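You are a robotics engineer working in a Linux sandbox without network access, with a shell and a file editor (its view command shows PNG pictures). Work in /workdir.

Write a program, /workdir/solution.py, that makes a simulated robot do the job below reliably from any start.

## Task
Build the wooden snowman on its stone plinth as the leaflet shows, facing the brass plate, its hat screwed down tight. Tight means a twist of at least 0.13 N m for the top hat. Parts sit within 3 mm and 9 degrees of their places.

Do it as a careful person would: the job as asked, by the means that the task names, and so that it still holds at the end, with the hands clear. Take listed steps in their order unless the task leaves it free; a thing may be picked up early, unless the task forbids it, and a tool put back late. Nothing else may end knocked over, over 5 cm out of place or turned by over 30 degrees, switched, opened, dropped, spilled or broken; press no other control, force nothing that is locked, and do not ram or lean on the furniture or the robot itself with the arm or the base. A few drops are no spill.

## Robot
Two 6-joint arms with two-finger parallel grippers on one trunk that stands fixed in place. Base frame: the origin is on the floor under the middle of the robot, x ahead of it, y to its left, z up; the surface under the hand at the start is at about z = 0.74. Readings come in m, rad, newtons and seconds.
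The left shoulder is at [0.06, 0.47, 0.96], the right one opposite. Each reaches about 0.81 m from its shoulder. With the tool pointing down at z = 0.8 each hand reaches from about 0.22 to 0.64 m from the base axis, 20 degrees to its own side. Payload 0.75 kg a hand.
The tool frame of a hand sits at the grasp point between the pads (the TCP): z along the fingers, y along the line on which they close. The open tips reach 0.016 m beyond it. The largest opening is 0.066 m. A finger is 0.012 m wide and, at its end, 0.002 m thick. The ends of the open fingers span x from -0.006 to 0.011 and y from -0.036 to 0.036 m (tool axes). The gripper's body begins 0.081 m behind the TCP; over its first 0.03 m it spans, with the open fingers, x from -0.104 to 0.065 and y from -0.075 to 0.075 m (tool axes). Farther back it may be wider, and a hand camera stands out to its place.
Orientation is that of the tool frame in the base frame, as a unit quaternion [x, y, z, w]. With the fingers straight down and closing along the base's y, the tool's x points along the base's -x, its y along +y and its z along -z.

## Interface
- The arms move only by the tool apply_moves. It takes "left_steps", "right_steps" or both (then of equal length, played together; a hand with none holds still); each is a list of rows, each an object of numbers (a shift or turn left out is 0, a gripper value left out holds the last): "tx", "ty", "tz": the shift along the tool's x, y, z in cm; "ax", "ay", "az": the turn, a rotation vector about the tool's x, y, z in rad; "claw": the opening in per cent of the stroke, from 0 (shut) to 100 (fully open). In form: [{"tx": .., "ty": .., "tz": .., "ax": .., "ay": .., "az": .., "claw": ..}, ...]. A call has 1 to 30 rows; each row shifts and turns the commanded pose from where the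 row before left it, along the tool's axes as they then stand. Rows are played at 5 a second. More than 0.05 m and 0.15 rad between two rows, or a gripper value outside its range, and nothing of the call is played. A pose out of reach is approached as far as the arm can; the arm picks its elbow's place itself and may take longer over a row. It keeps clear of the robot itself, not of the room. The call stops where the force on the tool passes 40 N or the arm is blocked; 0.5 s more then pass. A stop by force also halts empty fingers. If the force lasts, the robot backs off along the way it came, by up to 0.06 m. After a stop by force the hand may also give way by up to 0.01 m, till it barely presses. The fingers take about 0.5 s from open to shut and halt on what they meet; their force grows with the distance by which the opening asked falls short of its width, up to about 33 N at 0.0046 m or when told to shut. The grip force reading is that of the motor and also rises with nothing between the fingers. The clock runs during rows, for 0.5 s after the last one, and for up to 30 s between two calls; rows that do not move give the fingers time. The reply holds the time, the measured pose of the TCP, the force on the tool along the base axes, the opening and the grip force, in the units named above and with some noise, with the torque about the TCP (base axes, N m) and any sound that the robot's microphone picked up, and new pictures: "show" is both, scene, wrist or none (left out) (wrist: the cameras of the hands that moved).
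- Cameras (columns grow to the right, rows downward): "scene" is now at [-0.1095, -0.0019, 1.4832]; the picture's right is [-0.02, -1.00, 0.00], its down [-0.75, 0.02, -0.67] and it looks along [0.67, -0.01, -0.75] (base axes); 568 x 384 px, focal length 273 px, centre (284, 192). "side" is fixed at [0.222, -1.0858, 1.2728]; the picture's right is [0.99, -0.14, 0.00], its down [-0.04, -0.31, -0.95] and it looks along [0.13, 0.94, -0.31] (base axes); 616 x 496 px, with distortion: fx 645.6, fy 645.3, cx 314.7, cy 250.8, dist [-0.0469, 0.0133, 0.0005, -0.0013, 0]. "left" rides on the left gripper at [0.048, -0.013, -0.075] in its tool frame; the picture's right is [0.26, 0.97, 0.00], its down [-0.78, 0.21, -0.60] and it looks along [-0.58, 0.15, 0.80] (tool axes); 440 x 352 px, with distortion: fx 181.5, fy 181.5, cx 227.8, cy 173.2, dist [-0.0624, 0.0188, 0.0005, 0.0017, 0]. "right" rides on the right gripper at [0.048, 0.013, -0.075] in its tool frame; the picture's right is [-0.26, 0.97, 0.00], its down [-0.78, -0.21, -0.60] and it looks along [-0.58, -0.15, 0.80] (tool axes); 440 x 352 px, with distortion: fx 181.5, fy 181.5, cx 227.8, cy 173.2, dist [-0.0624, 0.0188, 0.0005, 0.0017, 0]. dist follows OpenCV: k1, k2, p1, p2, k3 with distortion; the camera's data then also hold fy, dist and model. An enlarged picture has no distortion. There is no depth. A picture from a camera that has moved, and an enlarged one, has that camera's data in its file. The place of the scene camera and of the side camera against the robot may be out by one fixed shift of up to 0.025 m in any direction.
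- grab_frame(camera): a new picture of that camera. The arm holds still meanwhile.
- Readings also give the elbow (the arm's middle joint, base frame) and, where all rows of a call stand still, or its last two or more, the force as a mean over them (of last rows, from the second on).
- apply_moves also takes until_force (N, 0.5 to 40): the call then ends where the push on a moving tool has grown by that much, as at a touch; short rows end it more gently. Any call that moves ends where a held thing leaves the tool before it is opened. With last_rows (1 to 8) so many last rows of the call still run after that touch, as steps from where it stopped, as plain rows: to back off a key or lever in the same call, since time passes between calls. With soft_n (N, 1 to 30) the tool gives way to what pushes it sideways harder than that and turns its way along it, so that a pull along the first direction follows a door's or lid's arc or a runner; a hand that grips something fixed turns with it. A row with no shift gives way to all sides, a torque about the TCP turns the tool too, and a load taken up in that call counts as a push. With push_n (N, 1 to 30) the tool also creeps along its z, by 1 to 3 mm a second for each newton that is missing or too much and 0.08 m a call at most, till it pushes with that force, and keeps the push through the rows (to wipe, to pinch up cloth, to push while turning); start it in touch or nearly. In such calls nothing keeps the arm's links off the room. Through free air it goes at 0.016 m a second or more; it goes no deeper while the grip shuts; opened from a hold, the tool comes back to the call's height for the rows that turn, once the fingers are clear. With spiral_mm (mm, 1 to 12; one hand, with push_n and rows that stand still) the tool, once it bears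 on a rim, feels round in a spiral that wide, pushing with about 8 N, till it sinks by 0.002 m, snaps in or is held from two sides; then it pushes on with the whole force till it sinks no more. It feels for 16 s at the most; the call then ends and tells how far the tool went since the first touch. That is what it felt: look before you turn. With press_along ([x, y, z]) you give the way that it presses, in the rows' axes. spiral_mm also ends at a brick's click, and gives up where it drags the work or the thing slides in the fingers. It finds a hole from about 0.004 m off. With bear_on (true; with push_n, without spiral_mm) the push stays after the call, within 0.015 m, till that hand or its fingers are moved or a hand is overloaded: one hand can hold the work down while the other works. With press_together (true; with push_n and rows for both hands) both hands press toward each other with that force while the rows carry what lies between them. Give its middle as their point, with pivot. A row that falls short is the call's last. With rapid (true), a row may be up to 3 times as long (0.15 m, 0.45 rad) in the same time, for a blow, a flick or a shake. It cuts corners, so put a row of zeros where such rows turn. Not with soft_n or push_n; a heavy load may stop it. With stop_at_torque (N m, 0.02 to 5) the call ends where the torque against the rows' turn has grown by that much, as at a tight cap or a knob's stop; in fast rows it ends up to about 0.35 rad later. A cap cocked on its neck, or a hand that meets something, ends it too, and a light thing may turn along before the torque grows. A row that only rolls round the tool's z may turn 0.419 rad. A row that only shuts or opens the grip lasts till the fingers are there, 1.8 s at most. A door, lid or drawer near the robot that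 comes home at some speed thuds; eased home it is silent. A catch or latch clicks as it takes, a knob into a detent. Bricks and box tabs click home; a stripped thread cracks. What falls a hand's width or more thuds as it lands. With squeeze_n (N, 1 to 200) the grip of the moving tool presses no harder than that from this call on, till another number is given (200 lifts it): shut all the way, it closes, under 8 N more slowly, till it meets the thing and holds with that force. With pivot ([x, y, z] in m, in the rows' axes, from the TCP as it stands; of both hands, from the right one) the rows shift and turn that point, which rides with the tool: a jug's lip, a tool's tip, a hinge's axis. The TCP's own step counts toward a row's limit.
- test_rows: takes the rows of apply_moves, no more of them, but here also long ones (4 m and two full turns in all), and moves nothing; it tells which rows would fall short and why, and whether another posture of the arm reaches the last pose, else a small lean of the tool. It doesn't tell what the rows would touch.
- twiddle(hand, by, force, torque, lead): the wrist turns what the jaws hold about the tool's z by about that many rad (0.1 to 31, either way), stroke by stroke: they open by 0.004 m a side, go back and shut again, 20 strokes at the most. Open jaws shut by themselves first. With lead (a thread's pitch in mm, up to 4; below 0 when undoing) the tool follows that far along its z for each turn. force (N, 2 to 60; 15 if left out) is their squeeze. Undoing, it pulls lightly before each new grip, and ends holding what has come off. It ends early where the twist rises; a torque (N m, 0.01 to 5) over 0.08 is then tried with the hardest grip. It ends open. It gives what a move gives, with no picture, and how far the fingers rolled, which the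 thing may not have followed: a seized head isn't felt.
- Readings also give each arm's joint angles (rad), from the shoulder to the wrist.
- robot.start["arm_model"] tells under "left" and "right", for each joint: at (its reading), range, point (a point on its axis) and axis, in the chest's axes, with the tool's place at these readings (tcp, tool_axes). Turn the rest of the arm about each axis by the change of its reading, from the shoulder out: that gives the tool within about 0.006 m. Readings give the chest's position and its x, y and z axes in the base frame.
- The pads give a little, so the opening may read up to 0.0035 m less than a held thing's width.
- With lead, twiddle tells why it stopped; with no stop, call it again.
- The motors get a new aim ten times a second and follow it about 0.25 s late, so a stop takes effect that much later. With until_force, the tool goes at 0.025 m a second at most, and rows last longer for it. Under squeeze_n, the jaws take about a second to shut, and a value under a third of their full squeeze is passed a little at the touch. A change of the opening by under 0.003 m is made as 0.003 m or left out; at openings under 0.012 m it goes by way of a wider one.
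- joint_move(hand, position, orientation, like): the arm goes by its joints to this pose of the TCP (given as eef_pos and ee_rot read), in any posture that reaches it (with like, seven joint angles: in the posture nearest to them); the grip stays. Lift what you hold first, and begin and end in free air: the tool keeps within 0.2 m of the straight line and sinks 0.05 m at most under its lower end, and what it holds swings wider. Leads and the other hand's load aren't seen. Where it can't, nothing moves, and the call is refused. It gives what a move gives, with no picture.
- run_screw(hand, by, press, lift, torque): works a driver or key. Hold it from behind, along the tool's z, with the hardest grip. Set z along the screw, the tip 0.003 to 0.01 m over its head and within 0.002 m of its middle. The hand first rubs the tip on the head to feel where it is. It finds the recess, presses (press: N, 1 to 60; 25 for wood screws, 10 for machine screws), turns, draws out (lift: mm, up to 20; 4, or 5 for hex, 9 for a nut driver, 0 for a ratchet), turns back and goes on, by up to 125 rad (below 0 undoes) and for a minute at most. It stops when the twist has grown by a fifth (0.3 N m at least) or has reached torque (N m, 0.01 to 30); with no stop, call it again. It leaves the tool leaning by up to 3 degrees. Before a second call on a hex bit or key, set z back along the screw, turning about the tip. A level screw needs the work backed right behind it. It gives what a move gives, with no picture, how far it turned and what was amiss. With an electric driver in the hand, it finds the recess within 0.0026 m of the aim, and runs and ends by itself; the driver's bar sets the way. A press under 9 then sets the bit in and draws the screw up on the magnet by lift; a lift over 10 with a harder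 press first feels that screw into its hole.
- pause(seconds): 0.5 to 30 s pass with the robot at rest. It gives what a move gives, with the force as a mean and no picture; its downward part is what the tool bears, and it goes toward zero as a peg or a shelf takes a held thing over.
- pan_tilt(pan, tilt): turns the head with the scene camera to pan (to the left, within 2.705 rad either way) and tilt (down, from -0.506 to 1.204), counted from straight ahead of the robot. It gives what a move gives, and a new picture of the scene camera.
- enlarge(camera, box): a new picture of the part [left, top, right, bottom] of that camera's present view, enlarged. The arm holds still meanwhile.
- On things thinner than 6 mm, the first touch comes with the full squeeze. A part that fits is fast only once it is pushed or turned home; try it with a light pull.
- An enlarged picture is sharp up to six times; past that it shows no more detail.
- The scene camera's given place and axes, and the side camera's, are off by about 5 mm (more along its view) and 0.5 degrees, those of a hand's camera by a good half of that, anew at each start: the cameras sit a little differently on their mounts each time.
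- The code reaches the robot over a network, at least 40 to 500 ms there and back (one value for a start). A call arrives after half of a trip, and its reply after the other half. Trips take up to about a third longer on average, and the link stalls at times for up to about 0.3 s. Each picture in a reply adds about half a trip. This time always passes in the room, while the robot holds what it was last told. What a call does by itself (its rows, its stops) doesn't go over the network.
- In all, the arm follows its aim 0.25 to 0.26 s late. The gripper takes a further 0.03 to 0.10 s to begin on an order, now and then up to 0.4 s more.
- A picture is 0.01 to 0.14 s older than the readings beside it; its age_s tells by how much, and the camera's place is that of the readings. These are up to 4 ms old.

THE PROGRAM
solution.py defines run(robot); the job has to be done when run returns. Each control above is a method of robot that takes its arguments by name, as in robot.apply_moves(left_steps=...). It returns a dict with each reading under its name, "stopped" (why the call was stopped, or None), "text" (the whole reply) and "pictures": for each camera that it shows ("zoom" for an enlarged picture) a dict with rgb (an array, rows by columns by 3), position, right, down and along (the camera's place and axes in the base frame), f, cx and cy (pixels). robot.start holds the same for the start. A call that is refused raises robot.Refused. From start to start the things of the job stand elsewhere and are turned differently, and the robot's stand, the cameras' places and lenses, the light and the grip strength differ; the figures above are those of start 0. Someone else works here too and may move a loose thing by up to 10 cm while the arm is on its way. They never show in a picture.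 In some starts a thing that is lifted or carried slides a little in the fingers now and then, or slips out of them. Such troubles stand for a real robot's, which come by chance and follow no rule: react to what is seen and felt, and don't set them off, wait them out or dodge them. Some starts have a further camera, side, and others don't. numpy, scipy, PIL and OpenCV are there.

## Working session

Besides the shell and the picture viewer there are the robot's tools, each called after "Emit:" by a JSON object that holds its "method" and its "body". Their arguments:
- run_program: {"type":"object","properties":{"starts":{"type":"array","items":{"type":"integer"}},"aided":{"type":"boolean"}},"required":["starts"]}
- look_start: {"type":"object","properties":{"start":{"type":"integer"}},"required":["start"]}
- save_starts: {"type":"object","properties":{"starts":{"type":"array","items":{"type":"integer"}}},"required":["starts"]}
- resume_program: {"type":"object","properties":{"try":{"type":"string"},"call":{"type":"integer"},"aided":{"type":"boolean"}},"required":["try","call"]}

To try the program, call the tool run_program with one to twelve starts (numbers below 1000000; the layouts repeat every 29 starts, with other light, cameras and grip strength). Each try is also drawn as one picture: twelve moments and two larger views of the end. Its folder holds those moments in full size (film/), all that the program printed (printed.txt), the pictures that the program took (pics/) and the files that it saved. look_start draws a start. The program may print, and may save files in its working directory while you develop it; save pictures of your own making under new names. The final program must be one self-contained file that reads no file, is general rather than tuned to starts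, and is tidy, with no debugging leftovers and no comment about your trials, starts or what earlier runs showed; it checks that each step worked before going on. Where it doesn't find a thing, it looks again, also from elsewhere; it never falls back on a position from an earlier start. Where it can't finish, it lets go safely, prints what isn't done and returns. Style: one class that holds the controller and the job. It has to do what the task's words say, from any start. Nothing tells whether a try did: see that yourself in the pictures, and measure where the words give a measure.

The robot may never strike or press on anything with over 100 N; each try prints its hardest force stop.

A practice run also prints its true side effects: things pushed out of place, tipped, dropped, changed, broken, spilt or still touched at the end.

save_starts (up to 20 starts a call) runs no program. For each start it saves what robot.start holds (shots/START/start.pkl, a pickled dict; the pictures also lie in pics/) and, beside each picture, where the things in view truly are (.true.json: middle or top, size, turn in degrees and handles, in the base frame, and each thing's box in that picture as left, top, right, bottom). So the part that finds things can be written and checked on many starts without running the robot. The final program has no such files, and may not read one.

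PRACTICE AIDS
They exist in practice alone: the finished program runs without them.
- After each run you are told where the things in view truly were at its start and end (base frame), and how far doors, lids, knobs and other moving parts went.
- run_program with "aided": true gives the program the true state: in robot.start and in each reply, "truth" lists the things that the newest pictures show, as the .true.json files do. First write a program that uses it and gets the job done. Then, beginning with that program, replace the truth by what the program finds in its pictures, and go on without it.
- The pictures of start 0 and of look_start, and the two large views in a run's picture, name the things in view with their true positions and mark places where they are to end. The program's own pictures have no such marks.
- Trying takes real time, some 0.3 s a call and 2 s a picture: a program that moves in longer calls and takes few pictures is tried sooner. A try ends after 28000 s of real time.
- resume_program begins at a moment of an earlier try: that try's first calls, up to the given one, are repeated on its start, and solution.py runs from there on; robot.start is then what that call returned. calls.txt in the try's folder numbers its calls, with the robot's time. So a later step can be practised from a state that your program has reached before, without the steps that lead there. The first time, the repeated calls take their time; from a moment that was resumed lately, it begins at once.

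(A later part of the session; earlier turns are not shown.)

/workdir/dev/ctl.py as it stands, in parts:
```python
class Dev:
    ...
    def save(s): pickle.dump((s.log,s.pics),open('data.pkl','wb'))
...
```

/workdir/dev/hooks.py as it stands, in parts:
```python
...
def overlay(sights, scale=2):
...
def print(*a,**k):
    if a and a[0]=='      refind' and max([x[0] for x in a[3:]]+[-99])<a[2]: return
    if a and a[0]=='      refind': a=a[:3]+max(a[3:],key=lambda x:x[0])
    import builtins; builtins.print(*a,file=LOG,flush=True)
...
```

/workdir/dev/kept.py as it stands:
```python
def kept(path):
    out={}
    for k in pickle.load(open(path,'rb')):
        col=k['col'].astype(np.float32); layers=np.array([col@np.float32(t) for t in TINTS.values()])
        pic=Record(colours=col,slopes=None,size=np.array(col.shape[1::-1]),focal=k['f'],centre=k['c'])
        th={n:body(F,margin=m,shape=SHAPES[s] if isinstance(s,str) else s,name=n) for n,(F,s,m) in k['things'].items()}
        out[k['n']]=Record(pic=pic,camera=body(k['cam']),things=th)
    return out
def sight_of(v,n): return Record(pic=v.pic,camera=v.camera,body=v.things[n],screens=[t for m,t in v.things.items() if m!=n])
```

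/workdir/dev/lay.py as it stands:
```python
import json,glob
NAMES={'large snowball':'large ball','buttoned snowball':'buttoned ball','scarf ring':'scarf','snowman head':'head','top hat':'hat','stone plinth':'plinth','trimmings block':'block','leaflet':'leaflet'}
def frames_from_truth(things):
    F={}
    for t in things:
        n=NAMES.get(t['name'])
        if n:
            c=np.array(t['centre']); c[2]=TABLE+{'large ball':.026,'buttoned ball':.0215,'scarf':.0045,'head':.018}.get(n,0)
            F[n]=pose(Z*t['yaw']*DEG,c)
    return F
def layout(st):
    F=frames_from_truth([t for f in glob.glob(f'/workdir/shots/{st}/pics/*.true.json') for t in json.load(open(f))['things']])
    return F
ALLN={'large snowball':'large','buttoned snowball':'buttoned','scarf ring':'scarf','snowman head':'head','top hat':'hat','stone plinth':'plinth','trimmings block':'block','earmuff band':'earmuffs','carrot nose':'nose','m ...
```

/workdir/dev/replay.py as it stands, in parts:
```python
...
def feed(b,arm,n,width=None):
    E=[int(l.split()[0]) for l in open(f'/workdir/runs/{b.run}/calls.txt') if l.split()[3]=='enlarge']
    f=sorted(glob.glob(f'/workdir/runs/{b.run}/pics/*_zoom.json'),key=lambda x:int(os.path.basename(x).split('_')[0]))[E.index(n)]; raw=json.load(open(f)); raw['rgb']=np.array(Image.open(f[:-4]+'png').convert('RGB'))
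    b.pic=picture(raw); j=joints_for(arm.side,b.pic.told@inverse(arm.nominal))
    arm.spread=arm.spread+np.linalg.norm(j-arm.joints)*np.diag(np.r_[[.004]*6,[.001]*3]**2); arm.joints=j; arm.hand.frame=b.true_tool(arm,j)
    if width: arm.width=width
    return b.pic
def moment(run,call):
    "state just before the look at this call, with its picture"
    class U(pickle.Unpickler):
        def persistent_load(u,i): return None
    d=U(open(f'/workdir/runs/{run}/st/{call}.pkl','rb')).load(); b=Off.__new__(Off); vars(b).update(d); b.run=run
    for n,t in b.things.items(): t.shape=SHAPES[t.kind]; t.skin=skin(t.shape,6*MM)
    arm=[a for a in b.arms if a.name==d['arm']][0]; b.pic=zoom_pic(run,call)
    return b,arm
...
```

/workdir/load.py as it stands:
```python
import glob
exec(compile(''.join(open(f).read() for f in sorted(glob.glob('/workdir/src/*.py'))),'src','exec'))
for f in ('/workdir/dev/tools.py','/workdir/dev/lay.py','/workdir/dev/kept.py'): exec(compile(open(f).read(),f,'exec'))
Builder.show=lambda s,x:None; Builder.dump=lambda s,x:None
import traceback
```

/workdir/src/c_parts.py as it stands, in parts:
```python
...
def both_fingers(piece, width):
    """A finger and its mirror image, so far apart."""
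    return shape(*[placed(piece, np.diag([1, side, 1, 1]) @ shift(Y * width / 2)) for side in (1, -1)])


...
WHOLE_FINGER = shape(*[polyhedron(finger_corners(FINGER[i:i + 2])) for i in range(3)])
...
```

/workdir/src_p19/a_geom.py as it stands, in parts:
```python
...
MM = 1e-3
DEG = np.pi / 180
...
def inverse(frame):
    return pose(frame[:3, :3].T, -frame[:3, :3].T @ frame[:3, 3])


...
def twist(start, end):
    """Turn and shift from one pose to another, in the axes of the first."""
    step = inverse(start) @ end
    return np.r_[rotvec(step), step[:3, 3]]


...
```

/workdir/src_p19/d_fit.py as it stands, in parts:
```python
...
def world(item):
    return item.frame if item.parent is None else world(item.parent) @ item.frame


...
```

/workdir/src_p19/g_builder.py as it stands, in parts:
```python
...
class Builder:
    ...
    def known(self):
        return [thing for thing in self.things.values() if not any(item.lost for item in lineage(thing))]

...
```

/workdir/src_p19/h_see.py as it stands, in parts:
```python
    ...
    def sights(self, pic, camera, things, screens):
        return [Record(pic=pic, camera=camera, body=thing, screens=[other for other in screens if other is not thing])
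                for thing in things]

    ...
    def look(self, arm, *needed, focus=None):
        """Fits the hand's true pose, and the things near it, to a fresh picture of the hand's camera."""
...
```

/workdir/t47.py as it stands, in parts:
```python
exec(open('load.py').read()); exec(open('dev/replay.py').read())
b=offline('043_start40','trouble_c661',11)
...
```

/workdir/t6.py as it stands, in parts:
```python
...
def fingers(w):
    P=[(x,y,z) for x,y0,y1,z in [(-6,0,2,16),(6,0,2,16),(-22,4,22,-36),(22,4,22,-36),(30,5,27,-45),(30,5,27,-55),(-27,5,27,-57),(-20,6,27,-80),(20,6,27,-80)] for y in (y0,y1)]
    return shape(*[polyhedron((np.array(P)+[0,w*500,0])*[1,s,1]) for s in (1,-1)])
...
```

View /workdir/m.png

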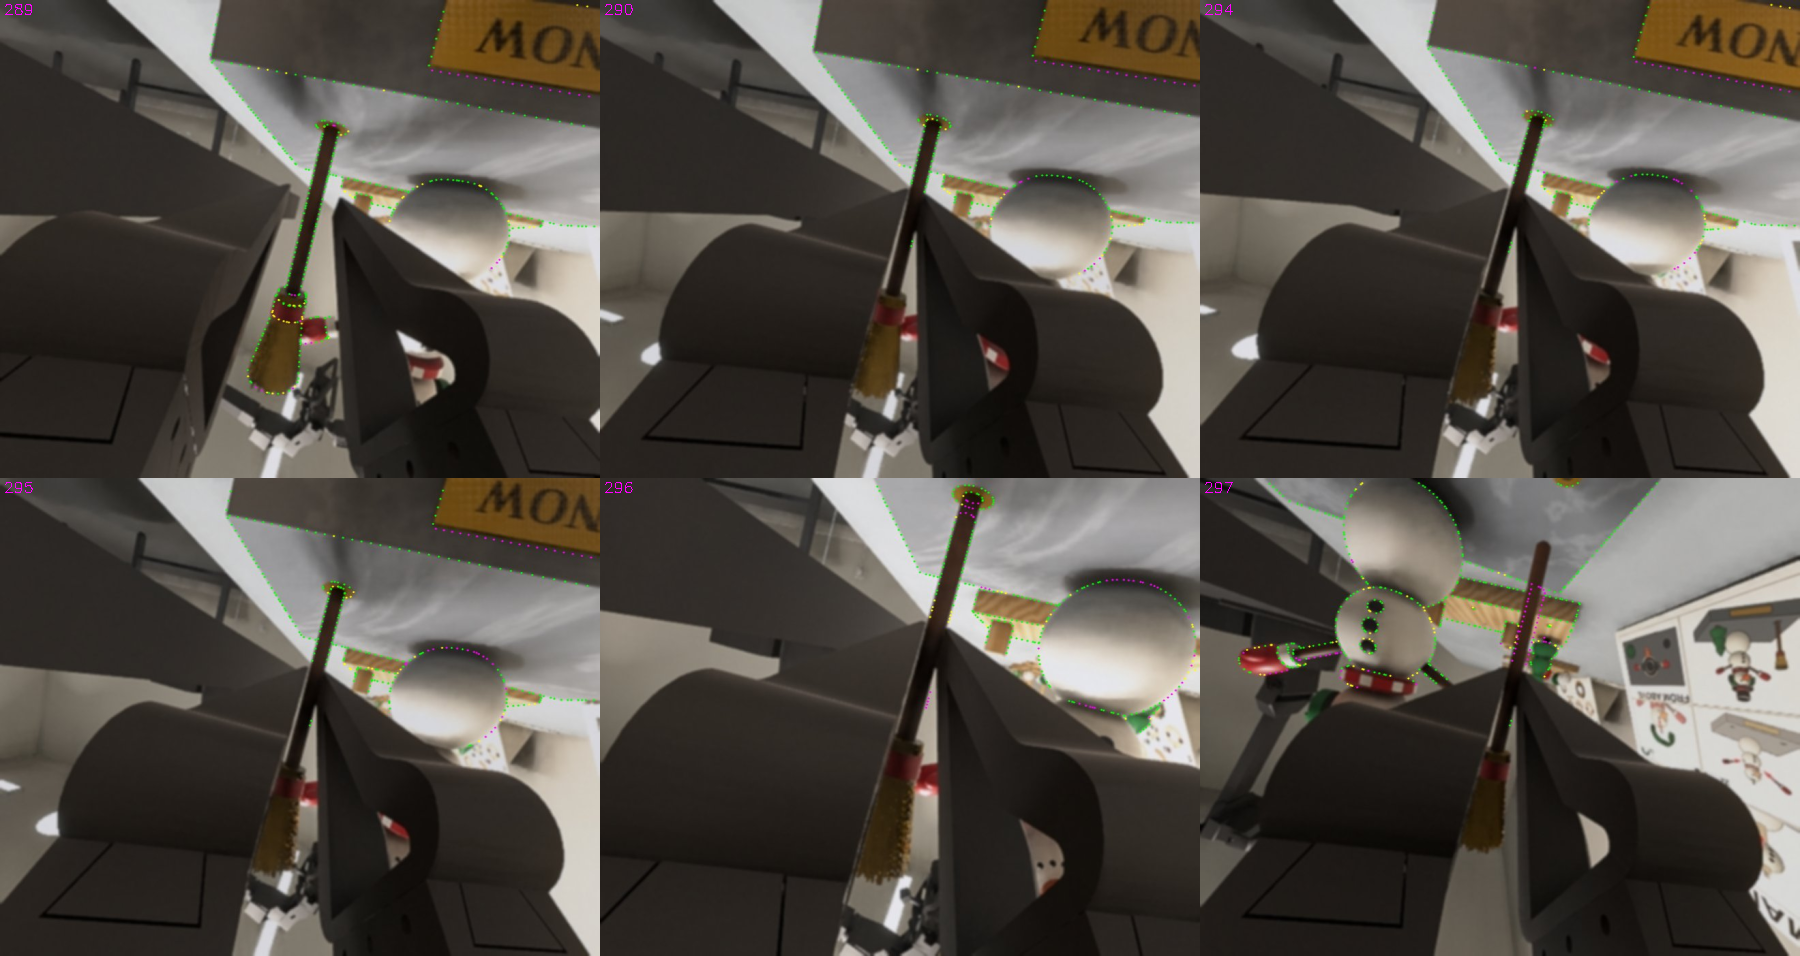

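```bash
cd /workdir && cat src/d_fit.py
```

```text
# ---------------------------------------------------------------- laying shapes over pictures

def lens_picture(rgb, focal, centre, told):
    """An undistorted picture with its lens, and its tints' slopes for the edge search."""
    colours = cv2.GaussianBlur(np.asarray(rgb, np.float32), (0, 0), .8)
    layers = np.array([colours @ np.float32(tint) for tint in TINTS.values()])
    return Record(colours=colours, slopes=np.stack(np.gradient(layers, axis=(2, 1)), axis=-1),
                  size=np.array(colours.shape[1::-1]), focal=focal, centre=centre, told=told)


def picture(raw):
    axes = Rotation.from_matrix(np.array([raw['right'], raw['down'], raw['along']]).T).as_matrix()
    return lens_picture(raw['rgb'], raw['f'], np.array([raw['cx'], raw['cy']]) - .5, pose(axes, raw['position']))


def shrunk(pic, factor):
    small = cv2.resize(pic.colours, None, fx=1 / factor, fy=1 / factor, interpolation=cv2.INTER_AREA)
    return lens_picture(small, pic.focal / factor, (pic.centre + .5) / factor - .5, pic.told)


def blanked(pic, camera, solids):
    """A picture without the edges that lie on some solids."""
    mask = np.ones(pic.size[::-1], np.float32)
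    for item in solids:
        corners = carry(inverse(camera), item.facets.reshape(-1, 3))
        if corners[:, 2].min() > .02:
            cv2.fillConvexPoly(mask, cv2.convexHull(np.int32(pixels(pic, corners))), 0)
    return Record(**{**vars(pic), 'slopes': pic.slopes * cv2.erode(mask, np.ones((3, 3)))[..., None]})


def pixels(pic, points):
    """Where points given in the camera's axes lie in the picture."""
    return pic.centre + pic.focal * points[..., :2] / np.maximum(points[..., 2:], 1e-4)


def doubt(turn=0.0, slide=0.0):
    """The covariance of a pose from its deviations about and along its own axes, in degrees and mm."""
    return np.diag(np.r_[np.ones(3) * turn * DEG, np.ones(3) * slide * MM] ** 2)


def loosen(item, spread):
    """Lets the next fit move a body from where it is by about this spread."""
    sizes, axes = np.linalg.eigh(spread)
    keep = sizes > 1e-14
    item.spread, item.modes, item.amounts = spread, axes[:, keep] * np.sqrt(sizes[keep]), np.zeros(keep.sum())
    return item


def about(frame, spread):
    """A spread about a frame that is given in a body's axes, as a spread of the body's own pose."""
    turn = frame[:3, :3]
    lever = np.block([[turn, 0 * turn], [np.cross(frame[:3, 3], turn.T).T, turn]])
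    return lever @ spread @ lever.T


def body(frame, spread=doubt(), parent=None, margin=.4 * MM, **more):
    """A pose to be fitted; with a parent, it rides on that body. Edges within its margin don't count."""
    return loosen(Record(frame=frame.copy(), parent=parent, margin=margin, lost=False, amiss=False, trust=1, **more), spread)


def world(item):
    return item.frame if item.parent is None else world(item.parent) @ item.frame


def lineage(item):
    return [] if item is None else [item] + lineage(item.parent)


def crossed(points, rays, lengths, solids, margin):
    """Which of the rays from some points cross one of the solids, grown by the margin."""
    result = np.zeros(len(points), bool)
    for item in solids:
        offsets = item.middle - points
        near = np.flatnonzero((offsets ** 2).sum(1) - (offsets * rays).sum(1) ** 2 < (item.radius + margin) ** 2)
        if len(near):
            height = points[near] @ item.planes[:, :3].T + item.planes[:, 3] - margin
            rate = rays[near] @ item.planes[:, :3].T
            reach = -height / np.where(np.abs(rate) < 1e-9, 1e-9, rate)
            enter = np.where(rate < 0, reach, 0).max(1)
            leave = np.where(rate >= 0, reach, np.inf).min(1)
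            result[near] |= (leave > np.maximum(enter, 2 * MM)) & (enter < lengths[near])
    return result


def hidden(points, eye, solids, margin):
    """Which points have one of the solids between them and the eye."""
    return crossed(points, unit(eye - points), np.linalg.norm(eye - points, axis=1), solids, margin)


def outline(sight, spacing=4):
    """The visible edge samples of a sighted shape: points, pixels, outward normals and tints."""
    camera, frame = world(sight.camera), world(sight.body)
    edges, eye = sight.body.shape.edges, carry(inverse(frame), camera[:3, 3])
    rays = unit(eye - edges[:, :3])
    first, second = (edges[:, 3:6] * rays).sum(1), (edges[:, 6:9] * rays).sum(1)
    keep = np.choose(edges[:, 9].astype(int), [first * second < 0, np.minimum(first, second) > .15, first > .25])
    edges, first, second = edges[keep], first[keep, None], second[keep, None]
    relative = inverse(camera) @ frame
    normals = ((edges[:, 6:9] * first - edges[:, 3:6] * second) * np.sign(first)) @ relative[:3, :3].T
    points = carry(relative, edges[:, :3])
    places = pixels(sight.pic, points)
    inside = np.flatnonzero((points[:, 2] > .01) & (places > 3).all(1) & (places < sight.pic.size - 4).all(1))
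    cells = (places[inside] // spacing) @ (1, 1000) + edges[inside, 10] * 1e6
    keep = inside[np.unique(cells, return_index=True)[1]]
    own = sight.body.shape.solids
    keep = keep[~hidden(edges[keep, :3], eye, own, -.3 * MM)]
    for tint in {item.tint for item in own} & {'dark', 'red', 'green'}:
        rims = keep[(edges[keep, 9] == RIM) & (edges[keep, 10] == TINT_NAMES.index(tint))]
        alike = [item for item in own if item.tint == tint]
        keep = np.setdiff1d(keep, rims[crossed(edges[rims, :3], unit(edges[rims, :3] - eye), np.ones(len(rims)), alike, 0)])
    for other in sight.screens:
        to_other = inverse(world(other)) @ frame
        keep = keep[~hidden(carry(to_other, edges[keep, :3]), carry(to_other, eye), other.shape.solids, other.margin)]
    return Record(points=edges[keep, :3], places=places[keep], normals=unit(normals[keep, :2]),
                  tints=edges[keep, 10].astype(int))


def agreement(pic, line, places):
    """How well an outline lies on edges of its tints, for many trials of its pixel places (samples x 2 x trials)."""
    scores, weights = np.zeros(places.shape[2], np.float32), np.where(line.tints == 0, .5, 1)
    for tint in np.unique(line.tints):
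        rows = line.tints == tint
        slope = cv2.remap(pic.slopes[tint], places[rows, 0], places[rows, 1], cv2.INTER_LINEAR, borderMode=cv2.BORDER_REPLICATE)
        slope = -(slope @ np.float32(line.normals[rows, :, None]))[..., 0]
        slope = np.maximum(slope, 0) if tint else np.abs(slope)
        scores += weights[rows][0] * (slope / (slope + 6)).sum(0)
    return scores / weights.sum()


def nearest_edges(pic, line, reach):
    """For each sample, the offset along its normal to the likeliest edge, and that edge's weight."""
    steps = np.arange(-reach - 2, reach + 3)
    along = line.normals[:, ::-1] * (1, -1)
    profile = 0
    for aside in (-1.3, 0, 1.3):
        places = np.float32((line.places + aside * along)[:, None] + steps[:, None] * line.normals[:, None])
        profile = profile + cv2.remap(pic.colours, places, None, cv2.INTER_LINEAR, borderMode=cv2.BORDER_REPLICATE) / 3
    change, tints = (profile[:, :-2] - profile[:, 2:]) / 2, np.array(list(TINTS.values()))[line.tints]
    slope = np.where(line.tints[:, None] == 0, np.sqrt((change ** 2).mean(-1)), (change * tints[:, None]).sum(-1))
    before, here, after = slope[:, :-2], slope[:, 1:-1], slope[:, 2:]
    weight = np.where((here > before) & (here >= after) & (here > 1.5), here / (np.abs(here) + 5), 0)
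    best = (weight * np.exp(-(steps[2:-2] / (reach + 1)) ** 2)).argmax(1)
    before, here, after, weight = (a[np.arange(len(best)), best] for a in (before, here, after, weight))
    return steps[2:-2][best] + .5 * (after - before) / np.maximum(2 * here - before - after, 1e-6), weight


def blur(sight, line):
    """By how many pixels the samples may miss their edges, as the shapes are not exact."""
    depth = carry(inverse(world(sight.camera)) @ world(sight.body), line.points)[:, 2]
    return np.hypot(1, sight.pic.focal * .15 * MM / depth)


def pixel_rates(sight, line, bodies):
    """How the samples move in the picture with each mode of the bodies: samples x 2 x modes."""
    camera = world(sight.camera)
    points = carry(world(sight.body), line.points)
    seen = carry(inverse(camera), points)
    lens = (camera[:3, :2].T - (seen[:, :2] / seen[:, 2:])[..., None] * camera[:3, 2]) * sight.pic.focal / seen[:, 2:, None]
    columns = []
    for item in bodies:
        sign = sum(item is b for b in lineage(sight.body)) - sum(item is b for b in lineage(sight.camera))
        frame = world(item)
        turns, slides = (frame[:3, :3] @ item.modes[:3]).T, (frame[:3, :3] @ item.modes[3:]).T
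        columns.append(sign * (np.cross(turns, (points - frame[:3, 3])[:, None]) + slides))
    return lens @ np.concatenate(columns, axis=1).transpose(0, 2, 1)


def nudge(bodies, amounts):
    for item in bodies:
        own, amounts = np.split(amounts, [len(item.amounts)])
        item.amounts = item.amounts + own
        item.frame = moved(item.frame, item.modes @ own)


def guesses(sights, bodies, trials, count=1):
    """Tries a grid of the deviations that move the outlines in one picture most, and gives the best few."""
    lines = [outline(sight) for sight in sights]
    total = sum(len(line.points) for line in lines)
    if total < 12:
        return []
    every = 1 + total // 200
    rates = np.vstack([pixel_rates(sight, line, bodies) for sight, line in zip(sights, lines)])[::every]
    line = Record(**{name: np.concatenate([getattr(one, name) for one in lines])[::every] for name in vars(lines[0])})
    _, sizes, modes = np.linalg.svd(rates.reshape(-1, rates.shape[2]) / np.sqrt(len(rates)), full_matrices=False)
    sizes, modes, pitch = 2.7 * sizes[:3], modes[:3], 1.5
    while np.prod(2 * (sizes // pitch) + 1) > trials:
        pitch *= 1.1
    steps = np.stack(np.meshgrid(*[np.arange(-(size // pitch), size // pitch + 1) for size in sizes]), -1).reshape(-1, len(sizes))
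    grid = (steps * pitch * 2.7 / np.maximum(sizes, 1e-9)) @ modes
    pic = sights[0].pic
    if pitch > 2.2:
        soft = [cv2.GaussianBlur(layer, (0, 0), pitch / 2.5) * np.sqrt(pitch / 2) for layer in pic.slopes]
        pic = Record(slopes=np.array(soft), size=pic.size)
    score = agreement(pic, line, np.float32(line.places[:, :, None]) + np.float32(rates) @ np.float32(grid.T))
    score, best = score - .004 * (grid ** 2).sum(1), []
    while len(best) < count and score.max() > -1:
        best.append(grid[score.argmax()])
        score[np.abs(steps - steps[score.argmax()]).max(1) < 3] = -1
    return best


def search(sights, bodies, trials=6000):
    for amounts in guesses(sights, bodies, trials):
        nudge(bodies, amounts)


def refine(sights, bodies, reaches=(6, 4, 2, 2)):
    """Fits the bodies to the edges of all sights; notes each sight's support and each body's spread.

    Each outline may also be a little too wide or too narrow as a whole; most so where a strong colour bleeds."""
    count = sum(len(item.amounts) for item in bodies)
    for reach in reaches:
        rates, offsets, weights = [np.zeros((0, count + len(sights)))], [[]], [[]]
        for sight, own in zip(sights, np.eye(len(sights))):
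            line = outline(sight)
            sight.count, sight.support = len(line.points), 0.0
            if sight.count:
                offset, weight = nearest_edges(sight.pic, line, reach)
                noise, bleeds = blur(sight, line), np.isin(np.take(TINT_NAMES, line.tints), ('red', 'green'))
                sight.support = np.mean((weight > .3) & (offset > -1.2 * noise) & (offset < 1.2 * noise + bleeds))
                across = (line.normals[:, None] @ pixel_rates(sight, line, bodies))[:, 0] / noise[:, None]
                rates.append(np.hstack([across, np.outer(.25 + .4 * bleeds, own)]))
                offsets.append(offset / noise)
                weights.append(weight * sight.body.trust)
        rates, offsets, weights = np.vstack(rates), np.concatenate(offsets), np.concatenate(weights)
        amounts = np.concatenate([item.amounts for item in bodies] + [np.zeros(len(sights))])
        step = np.zeros(len(amounts))
        for scale in np.geomspace(reach, max(.5, reach / 5), 5):
            trust = weights / (1 + ((offsets - rates @ step) / scale) ** 2) ** 2
            information = rates.T @ (rates * trust[:, None]) + np.eye(len(amounts))
            step = np.linalg.solve(information, rates.T @ (trust * offsets) - amounts)
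        nudge(bodies, step)
    spread, start = np.linalg.inv(information), 0
    for item in bodies:
        end = start + len(item.amounts)
        item.spread, start = item.modes @ spread[start:end, start:end] @ item.modes.T, end


def merit(sight):
    """The samples of an outline that lie on an edge, less those that don't."""
    line = outline(sight, 2)
    if not len(line.points):
        return 0.0
    offset, weight = nearest_edges(sight.pic, line, 2)
    return (weight / (1 + (offset / blur(sight, line)) ** 2) - .25).sum()


def refind(sight, sights, fingers):
    """Seeks a body anew as far as it can sway, and takes a new pose if that fits it and its riders clearly better.
    As a slide along its axis shifts few of its edges, those slides are all tried, too."""
    item = sight.body
    group = [other for other in sights if any(link is item for link in lineage(other.body))]
    lead = 2 + .03 * sight.count + 10 * (item.kind in ('plinth', 'block', 'large'))
    best = (sum(map(merit, group)) + lead, dict(vars(item)))
    start, wide, bare = item.frame, item.spread + item.sway, Record(**{**vars(sight), 'screens': fingers})
    notes = [round(best[0], 1)]  #D
    loosen(item, wide)
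    for frame in [moved(start, item.modes @ amounts) for amounts in guesses([bare], [item], 15000, 3)] + [None]:
        item.frame = slid(sight, best[1]['frame'], 3.5 * np.sqrt(wide[5, 5])) if frame is None else frame
        loosen(item, wide)
        item.amounts = np.linalg.lstsq(item.modes, twist(start, item.frame), rcond=None)[0]
        refine([bare], [item], (4, 2))
        refine([sight], [item], (2,))
        best = max(best, (sum(map(merit, group)), dict(vars(item), anchor=item.frame)), key=lambda option: option[0])
        notes.append((round(sum(map(merit, group)), 1), twist(start, item.frame)[[0, 1, 3, 4, 5]] / [DEG, DEG, MM, MM, MM], frame is None))  #D
    print('      refind', item.name, *notes)  #D
    vars(item).update(best[1])


def fittest(sight, frames, bonus=0.0):
    merits = []
    for sight.body.frame in frames:
        merits.append(merit(sight))
    return frames[np.argmax(np.add(merits, bonus))]


def slid(sight, frame, reach):
    return fittest(sight, [frame @ shift(Z * step) for step in np.linspace(-reach, reach, 1 + int(2 * reach / MM))])


def turn_to_fit(sight, period, trust=0.0):
    """Gives a body the best of its turns about its axis; those a period apart look alike.
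    Its present turn counts as so many good samples."""
    turns = np.arange(-period / 2, period / 2, 5 * DEG)
    sight.body.frame = fittest(sight, [sight.body.frame @ pose(Z * turn) for turn in turns],
                               trust * np.exp(-(turns / (15 * DEG)) ** 2))
    refine([sight], [loosen(sight.body, doubt(3 * Z, .3 * (X + Y)))], (3, 2))


def overhang(pic, frame):
    """How far beyond its tip the colour of a long stick reaches along its axis, for the stick's frame in the
    camera's axes; None if its end isn't plain to see."""
    heights = np.arange(20, -24, -.1) * MM
    places = pixels(pic, carry(frame, Z * heights[:, None]))
    colours = cv2.remap(pic.colours, np.float32(places[None]), None, cv2.INTER_LINEAR, borderMode=cv2.BORDER_REPLICATE)[0]
    shades = np.sqrt(colours + 5)
    change = np.linalg.norm(shades - np.median(shades[:60], axis=0), axis=1)
    first = np.argmax(change > 2.2)
    if first < 60 or not ((places[first] > 2) & (places[first] < pic.size - 3)).all():
        return None
    middle = np.argmax(change > change[first:first + 12].max() / 2)
    slope = unit(frame[:3, 3]) @ -frame[:3, 2]
    return -heights[middle] - (2.2 * slope / np.sqrt(1 - slope ** 2)) * MM


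def scan(pic, camera, item, rests, spots, count):
    """The likeliest poses of a body that rests in one of some ways at one of many spots."""
    to_camera, sight = inverse(world(camera)), Record(pic=pic, camera=camera, body=item, screens=[])
    scores, cells = np.zeros((len(rests), len(spots))), (spots[:, :2] // .2) @ (1, 100)
    for cell in np.unique(cells):
        inside = np.flatnonzero(cells == cell)
        middle = spots[inside].mean(0)
        offsets = np.float32((spots[inside] - middle) @ to_camera[:3, :3].T)
        for row, rest in enumerate(rests):
            item.frame = shift(middle) @ rest
            line = outline(sight, 2)
            if len(line.points) > 8:
                line = Record(**{name: values[::1 + len(values) // 70] for name, values in vars(line).items()})
                points = np.float32(carry(to_camera @ item.frame, line.points))
                scores[row, inside] = agreement(pic, line, np.float32(pixels(pic, points[:, None] + offsets)).swapaxes(1, 2))
    frames = []
    while len(frames) < count and scores.max() > 0:
        row, spot = np.unravel_index(scores.argmax(), scores.shape)
        frames.append(shift(spots[spot]) @ rests[row])
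        alike = np.linalg.norm(rests[:, :3, :3] - rests[row, :3, :3], axis=(1, 2)) < .8
        scores[np.ix_(alike, np.linalg.norm(spots - spots[spot], axis=1) < 15 * MM)] = 0
    return frames
```

```bash
cd /workdir && grep -l "PLAN broom.* 0.0058" runs/04*/log.txt; grep -A14 "PLAN broom.* 0.0058" runs/043_start38/log.txt | grep -v "joints off" | cut -c1-150; cat > t48.py <<'EOF'
exec(open('load.py').read()); exec(open('dev/replay.py').read())
out=[]
for run,calls in (('045_start42',(740,750,753,)),):
  for c in calls:
    for m in (1.5,.5,-.5):
        try: b,arm=moment(run,c)
        except Exception as e: print(e); continue
        arm.fingers.shape=both_fingers(WHOLE_FINGER,arm.width); arm.fingers.margin=m*MM
        s=b.sights(b.pic,arm.camera,[b.things['broom']],[*b.known(),arm.fingers])
        im=overlay(s); cv2.putText(im,f'{c} {m}',(10,60),0,1.5,(255,255,255),3); out.append(im[:,150:750])
cv2.imwrite('m.png',np.vstack([np.hstack(out[i:i+3]) for i in range(0,len(out),3)])[::1])
EOF
python3 t48.py; ls runs/045_start42/st | tail -3; grep -c . runs/045_start42/calls.txt; head -3 runs/045_start42/calls.txt
```

```text
runs/043_start38/log.txt
runs/045_start42/log.txt
PLAN broom 0.47383853006141585 left 50.00000000000001 0.0058
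  [221 c591] block:157/0.92 plinth:88/0.77 tree:29/0.76 broom:104/0.95 [ 0.09  0.16 -0.01 -0.64 -0.01  0.18]
approach [ 0.43 -0.36 -0.32 -4.55 -0.84 -2.51]
  [222 c593] block:130/0.84 plinth:74/0.69 tree:32/0.69 broom:132/0.95 [-0.4   0.09  0.15  1.93  0.3   0.94]
  [223 c595] block:130/0.82 plinth:57/0.74 tree:33/0.48 broom:142/0.96 [ 0.04  0.01 -0.    0.15  0.01  0.22]
      refind tree 4.3 5.8 [-0.89  0.91  0.07  0.07  0.3 ] True
  [224 c597] block:132/0.81 plinth:58/0.72 tree:34/0.68 broom:148/0.92 [ 0.03 -0.01  0.03 -0.12 -0.17 -0.15]
take off 2 [ 0.17  0.11 -0.02] [ 0.95 -0.14 -0.06]
width 0.0055 0.0058
      refind broom 47.9 53.8 [-0.92  0.37 -0.23  0.13  0.43] True
list index out of range
list index out of range
list index out of range
list index out of range
list index out of range
list index out of range
list index out of range
list index out of range
list index out of range
874.pkl
878.pkl
879.pkl
881
1 5.8 s apply_moves
2 6.7 s joint_move
3 10.5 s apply_movesTraceback (most recent call last):
  File "/workdir/t48.py", line 11, in <module>
    cv2.imwrite('m.png',np.vstack([np.hstack(out[i:i+3]) for i in range(0,len(out),3)])[::1])
                        ~~~~~~~~~^^^^^^^^^^^^^^^^^^^^^^^^^^^^^^^^^^^^^^^^^^^^^^^^^^^^^^
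    return _nx.concatenate(arrs, 0, dtype=dtype, casting=casting)
           ~~~~~~~~~~~~~~~^^^^^^^^^^^^^^^^^^^^^^^^^^^^^^^^^^^^^^^
ValueError: need at least one array to concatenate
```

```bash
cd /workdir && sed -i 's/\[E.index(n)\]/[E.index(n)-len(E)]/' dev/replay.py && python3 t48.py && python3 -c "
from PIL import Image; i=Image.open('/workdir/m.png'); i.resize((1500,1500*i.height//i.width)).save('/workdir/m.png')"
```

```text
(no output)
```

View /workdir/m.png

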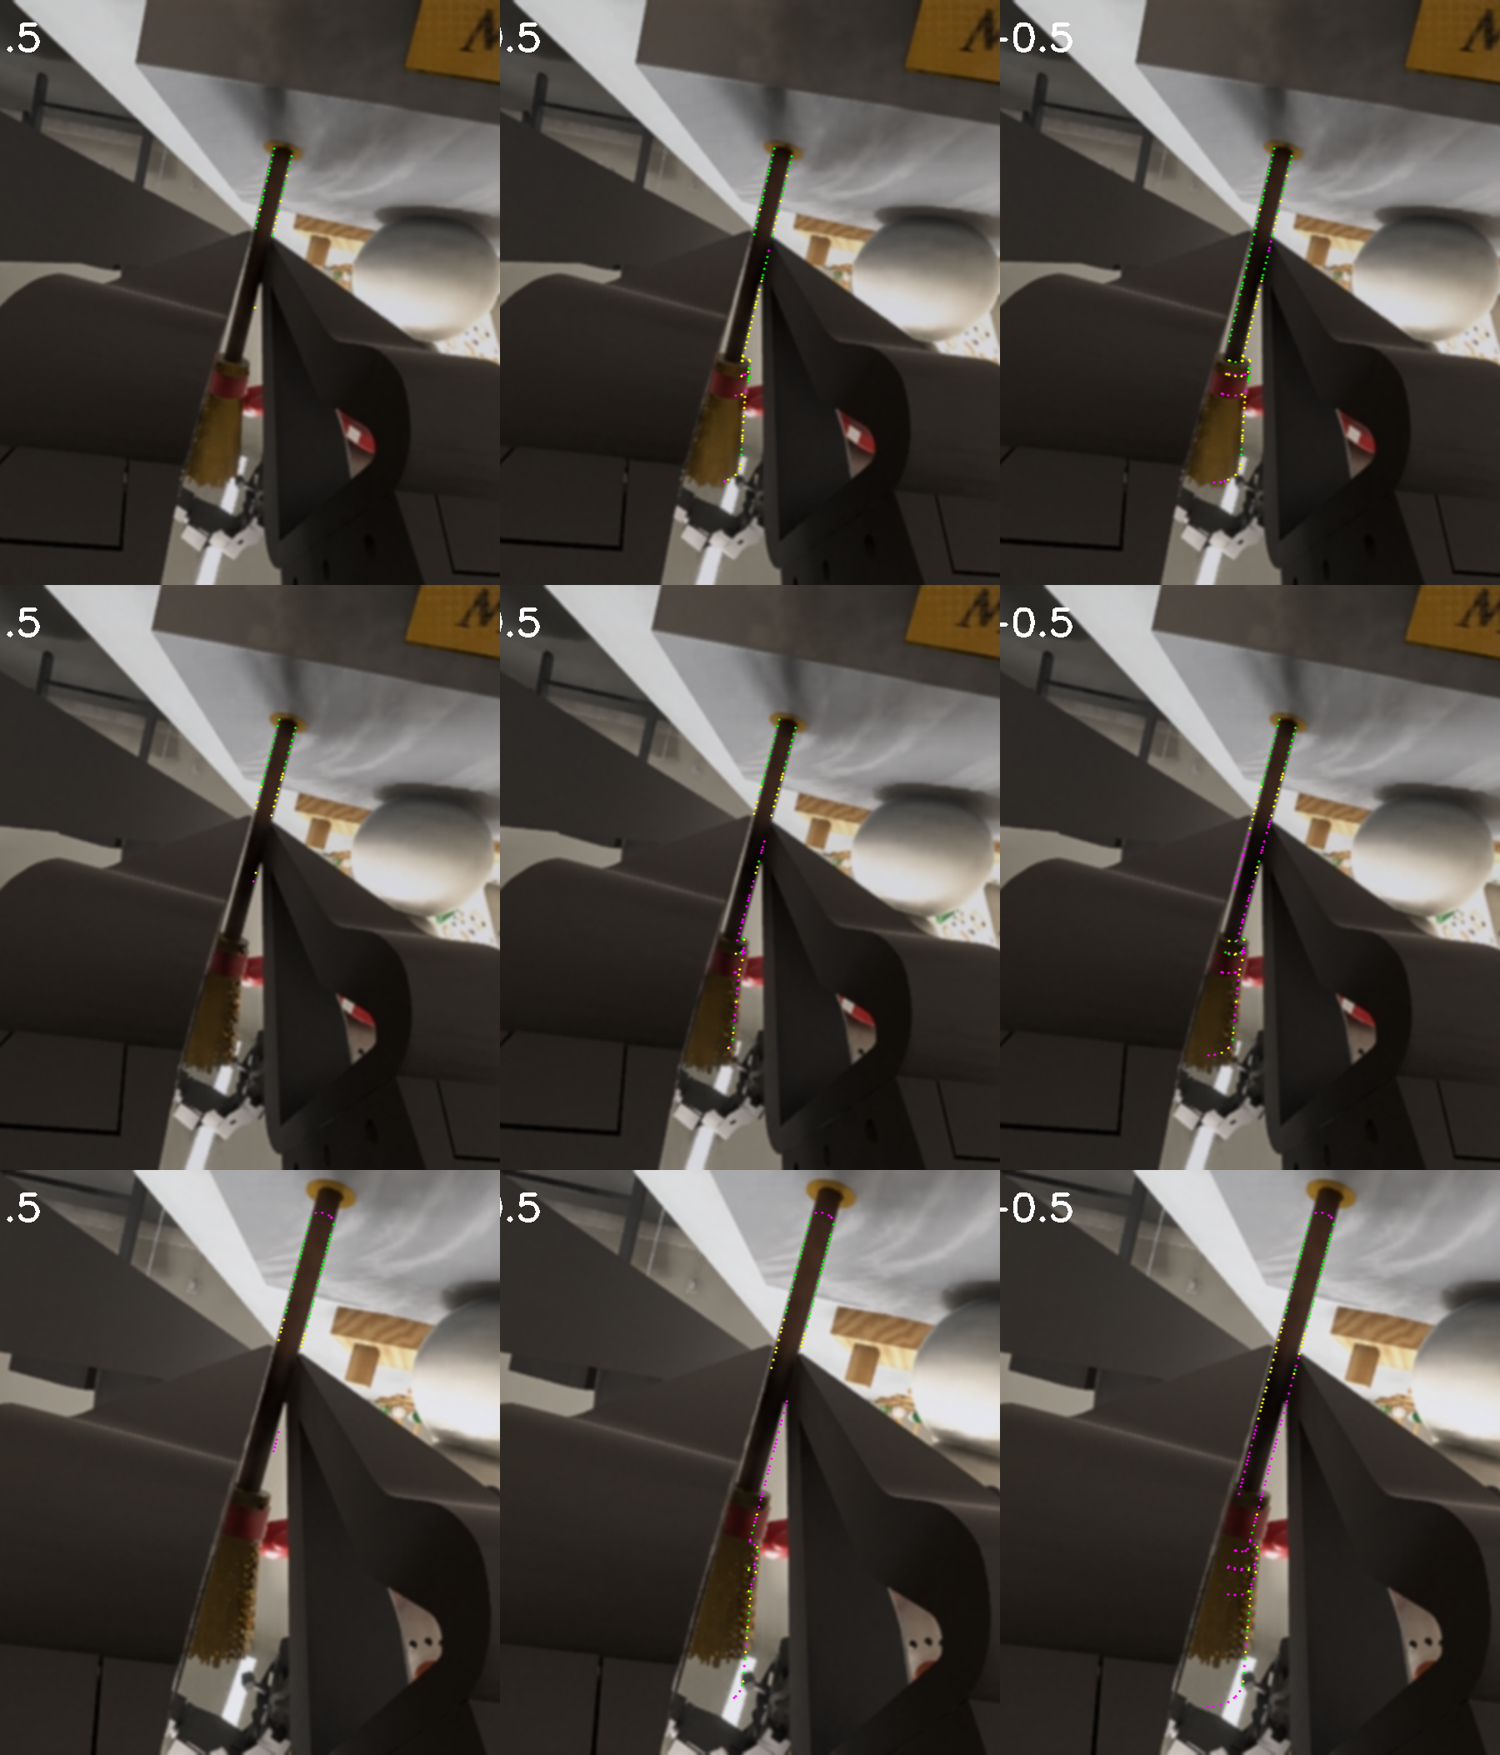

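```bash
cd /workdir && cat > t48.py <<'EOF'
exec(open('load.py').read()); exec(open('dev/replay.py').read())
import builtins
out=[]
_p=print
def print(*a,**k):
    if a and a[0]!='      refind': _p(*a,**k)
for run,calls in (('045_start42',(740,742,746,750,753,755,770,802,811,817,822)),('043_start38',(600,602,604,606))):
  for c in calls:
    row=[]
    for m in (1.5,-.5,-1.2):
        try: b,arm=moment(run,c)
        except Exception as e: continue
        arm.fingers.margin=m*MM; t=b.things['broom']; f0=world(t); h0=inverse(arm.hand.frame)@f0
        try: b.look(arm,t)
        except Trouble as e: pass
        s=[x for x in b.last if x.body is t]
        row.append(f"{m}: {twist(h0,inverse(arm.hand.frame)@world(t))/np.repeat([DEG,MM],3)} {s and (s[0].count,round(float(s[0].support),2))}")
        if m==-1.2 and s and c in(740,750,753,755,811,817,602,606): im=overlay(s); cv2.putText(im,f'{c} {m}',(200,60),0,1.5,(255,255,255),3); out.append(im[:,150:750])
    print(c,' | '.join(row))
out+=[out[0]*0]*(-len(out)%4)
cv2.imwrite('m.png',cv2.resize(np.vstack([np.hstack(out[i:i+4]) for i in range(0,len(out),4)]),None,fx=.7,fy=.7,interpolation=cv2.INTER_AREA))
EOF
python3 t48.py
```

```text
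740 1.5: [ 0.14 -0.25  0.02 -0.07 -0.08 -0.16] (31, 1.0) | -0.5: [-0.08 -0.16  0.   -0.11 -0.07  0.36] (112, 0.93) | -1.2: [-0.07 -0.15  0.01 -0.11 -0.07  0.44] (122, 0.93)
742 1.5: [ 0.06 -0.14  0.05 -0.17 -0.22 -0.13] (33, 1.0) | -0.5: [-0.14 -0.09  0.04 -0.22 -0.19  1.27] (104, 0.9) | -1.2: [-2.16 -0.91  0.25 -0.27 -0.19  0.52] (121, 0.93)
746 1.5: [ 0.09 -0.22 -0.01 -0.14  0.01  0.02] (34, 1.0) | -0.5: [-0.01 -0.36 -0.   -0.14  0.08  1.82] (115, 0.86) | -1.2: [ 0.   -0.36  0.02 -0.15  0.1   1.83] (121, 0.84)
750 1.5: [-0.23  0.51 -0.09  0.16  0.    9.15] (39, 1.0) | -0.5: [-0.14  0.5  -0.05  0.12  0.   -0.02] (114, 0.9) | -1.2: [-0.14  0.5  -0.05  0.12  0.01 -0.02] (123, 0.89)
753 1.5: [-0.    0.01 -0.01 -0.01 -0.01 -0.  ] (52, 0.81) | -0.5: [ 0.47  0.07 -0.09  0.15 -0.46 -0.46] (154, 0.68) | -1.2: [ 0.53  0.07 -0.1   0.29 -0.85 -0.7 ] (178, 0.62)
755 1.5: [ 0.   -0.01  0.01  0.01  0.01  0.  ] [] | -0.5: [ 0.   -0.01  0.01  0.01  0.01  0.  ] [] | -1.2: [ 0.   -0.01  0.01  0.01  0.01  0.  ] []
770 1.5: [ 0. -0.  0.  0. -0. -0.] [] | -0.5: [-0. -0.  0.  0. -0. -0.] [] | -1.2: [ 0. -0. -0.  0. -0. -0.] []
802 1.5: [ 0.73  0.59 -0.06 -0.87  1.07 -3.83] (38, 0.92) | -0.5: [  3.87   2.51   0.11  -2.46   3.93 -13.47] (128, 0.88) | -1.2: [  3.48   2.34   0.11  -2.31   3.6  -13.67] (135, 0.91)
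811 1.5: [-0.05  0.02 -0.   -0.03 -0.05  0.02] (69, 1.0) | -0.5: [ 0.63  0.37  0.15 -0.02 -0.2  -0.14] (125, 0.96) | -1.2: [ 2.61  1.15 -0.16 -1.4   3.37 -0.93] (143, 0.97)
817 1.5: [ 0.06 -0.1   0.02  0.12  0.07 -0.01] (58, 1.0) | -0.5: [ 1.87  0.6   0.06 -0.41  1.5  -0.31] (119, 0.94) | -1.2: [ 2.34  0.79  0.06 -0.52  1.8  -0.06] (130, 0.93)
822 1.5: [-0.02  0.05  0.03 -0.06  0.05  0.07] (40, 1.0) | -0.5: [ 0.16  0.06 -0.   -0.    0.01 -0.33] (107, 0.95) | -1.2: [ 0.98  0.5   0.12 -0.13  0.21  0.22] (115, 0.92)
600 1.5: [-1.2  -0.17  0.26 -0.37  0.13  0.5 ] (60, 0.97) | -0.5: [-0.93 -0.25 -0.7  -0.56  0.25  0.18] (122, 0.89) | -1.2: [-0.91 -0.25  0.24 -0.55  0.23  0.22] (137, 0.81)
602 1.5: [-0.03  0.06  0.24 -0.09 -0.19 -0.15] (63, 0.97) | -0.5: [ 0.02  0.02  0.12 -0.18 -0.17 -0.29] (130, 0.88) | -1.2: [ 0.07 -0.    0.12 -0.18 -0.17 -0.24] (141, 0.82)
604 1.5: [ 0.09  0.34 -0.08  0.3   0.38  0.34] (65, 0.97) | -0.5: [ 0.3   0.26 -0.14  0.24  0.38  0.25] (138, 0.85) | -1.2: [ 0.29  0.26 -0.14  0.24  0.37  0.32] (148, 0.86)
606 
```

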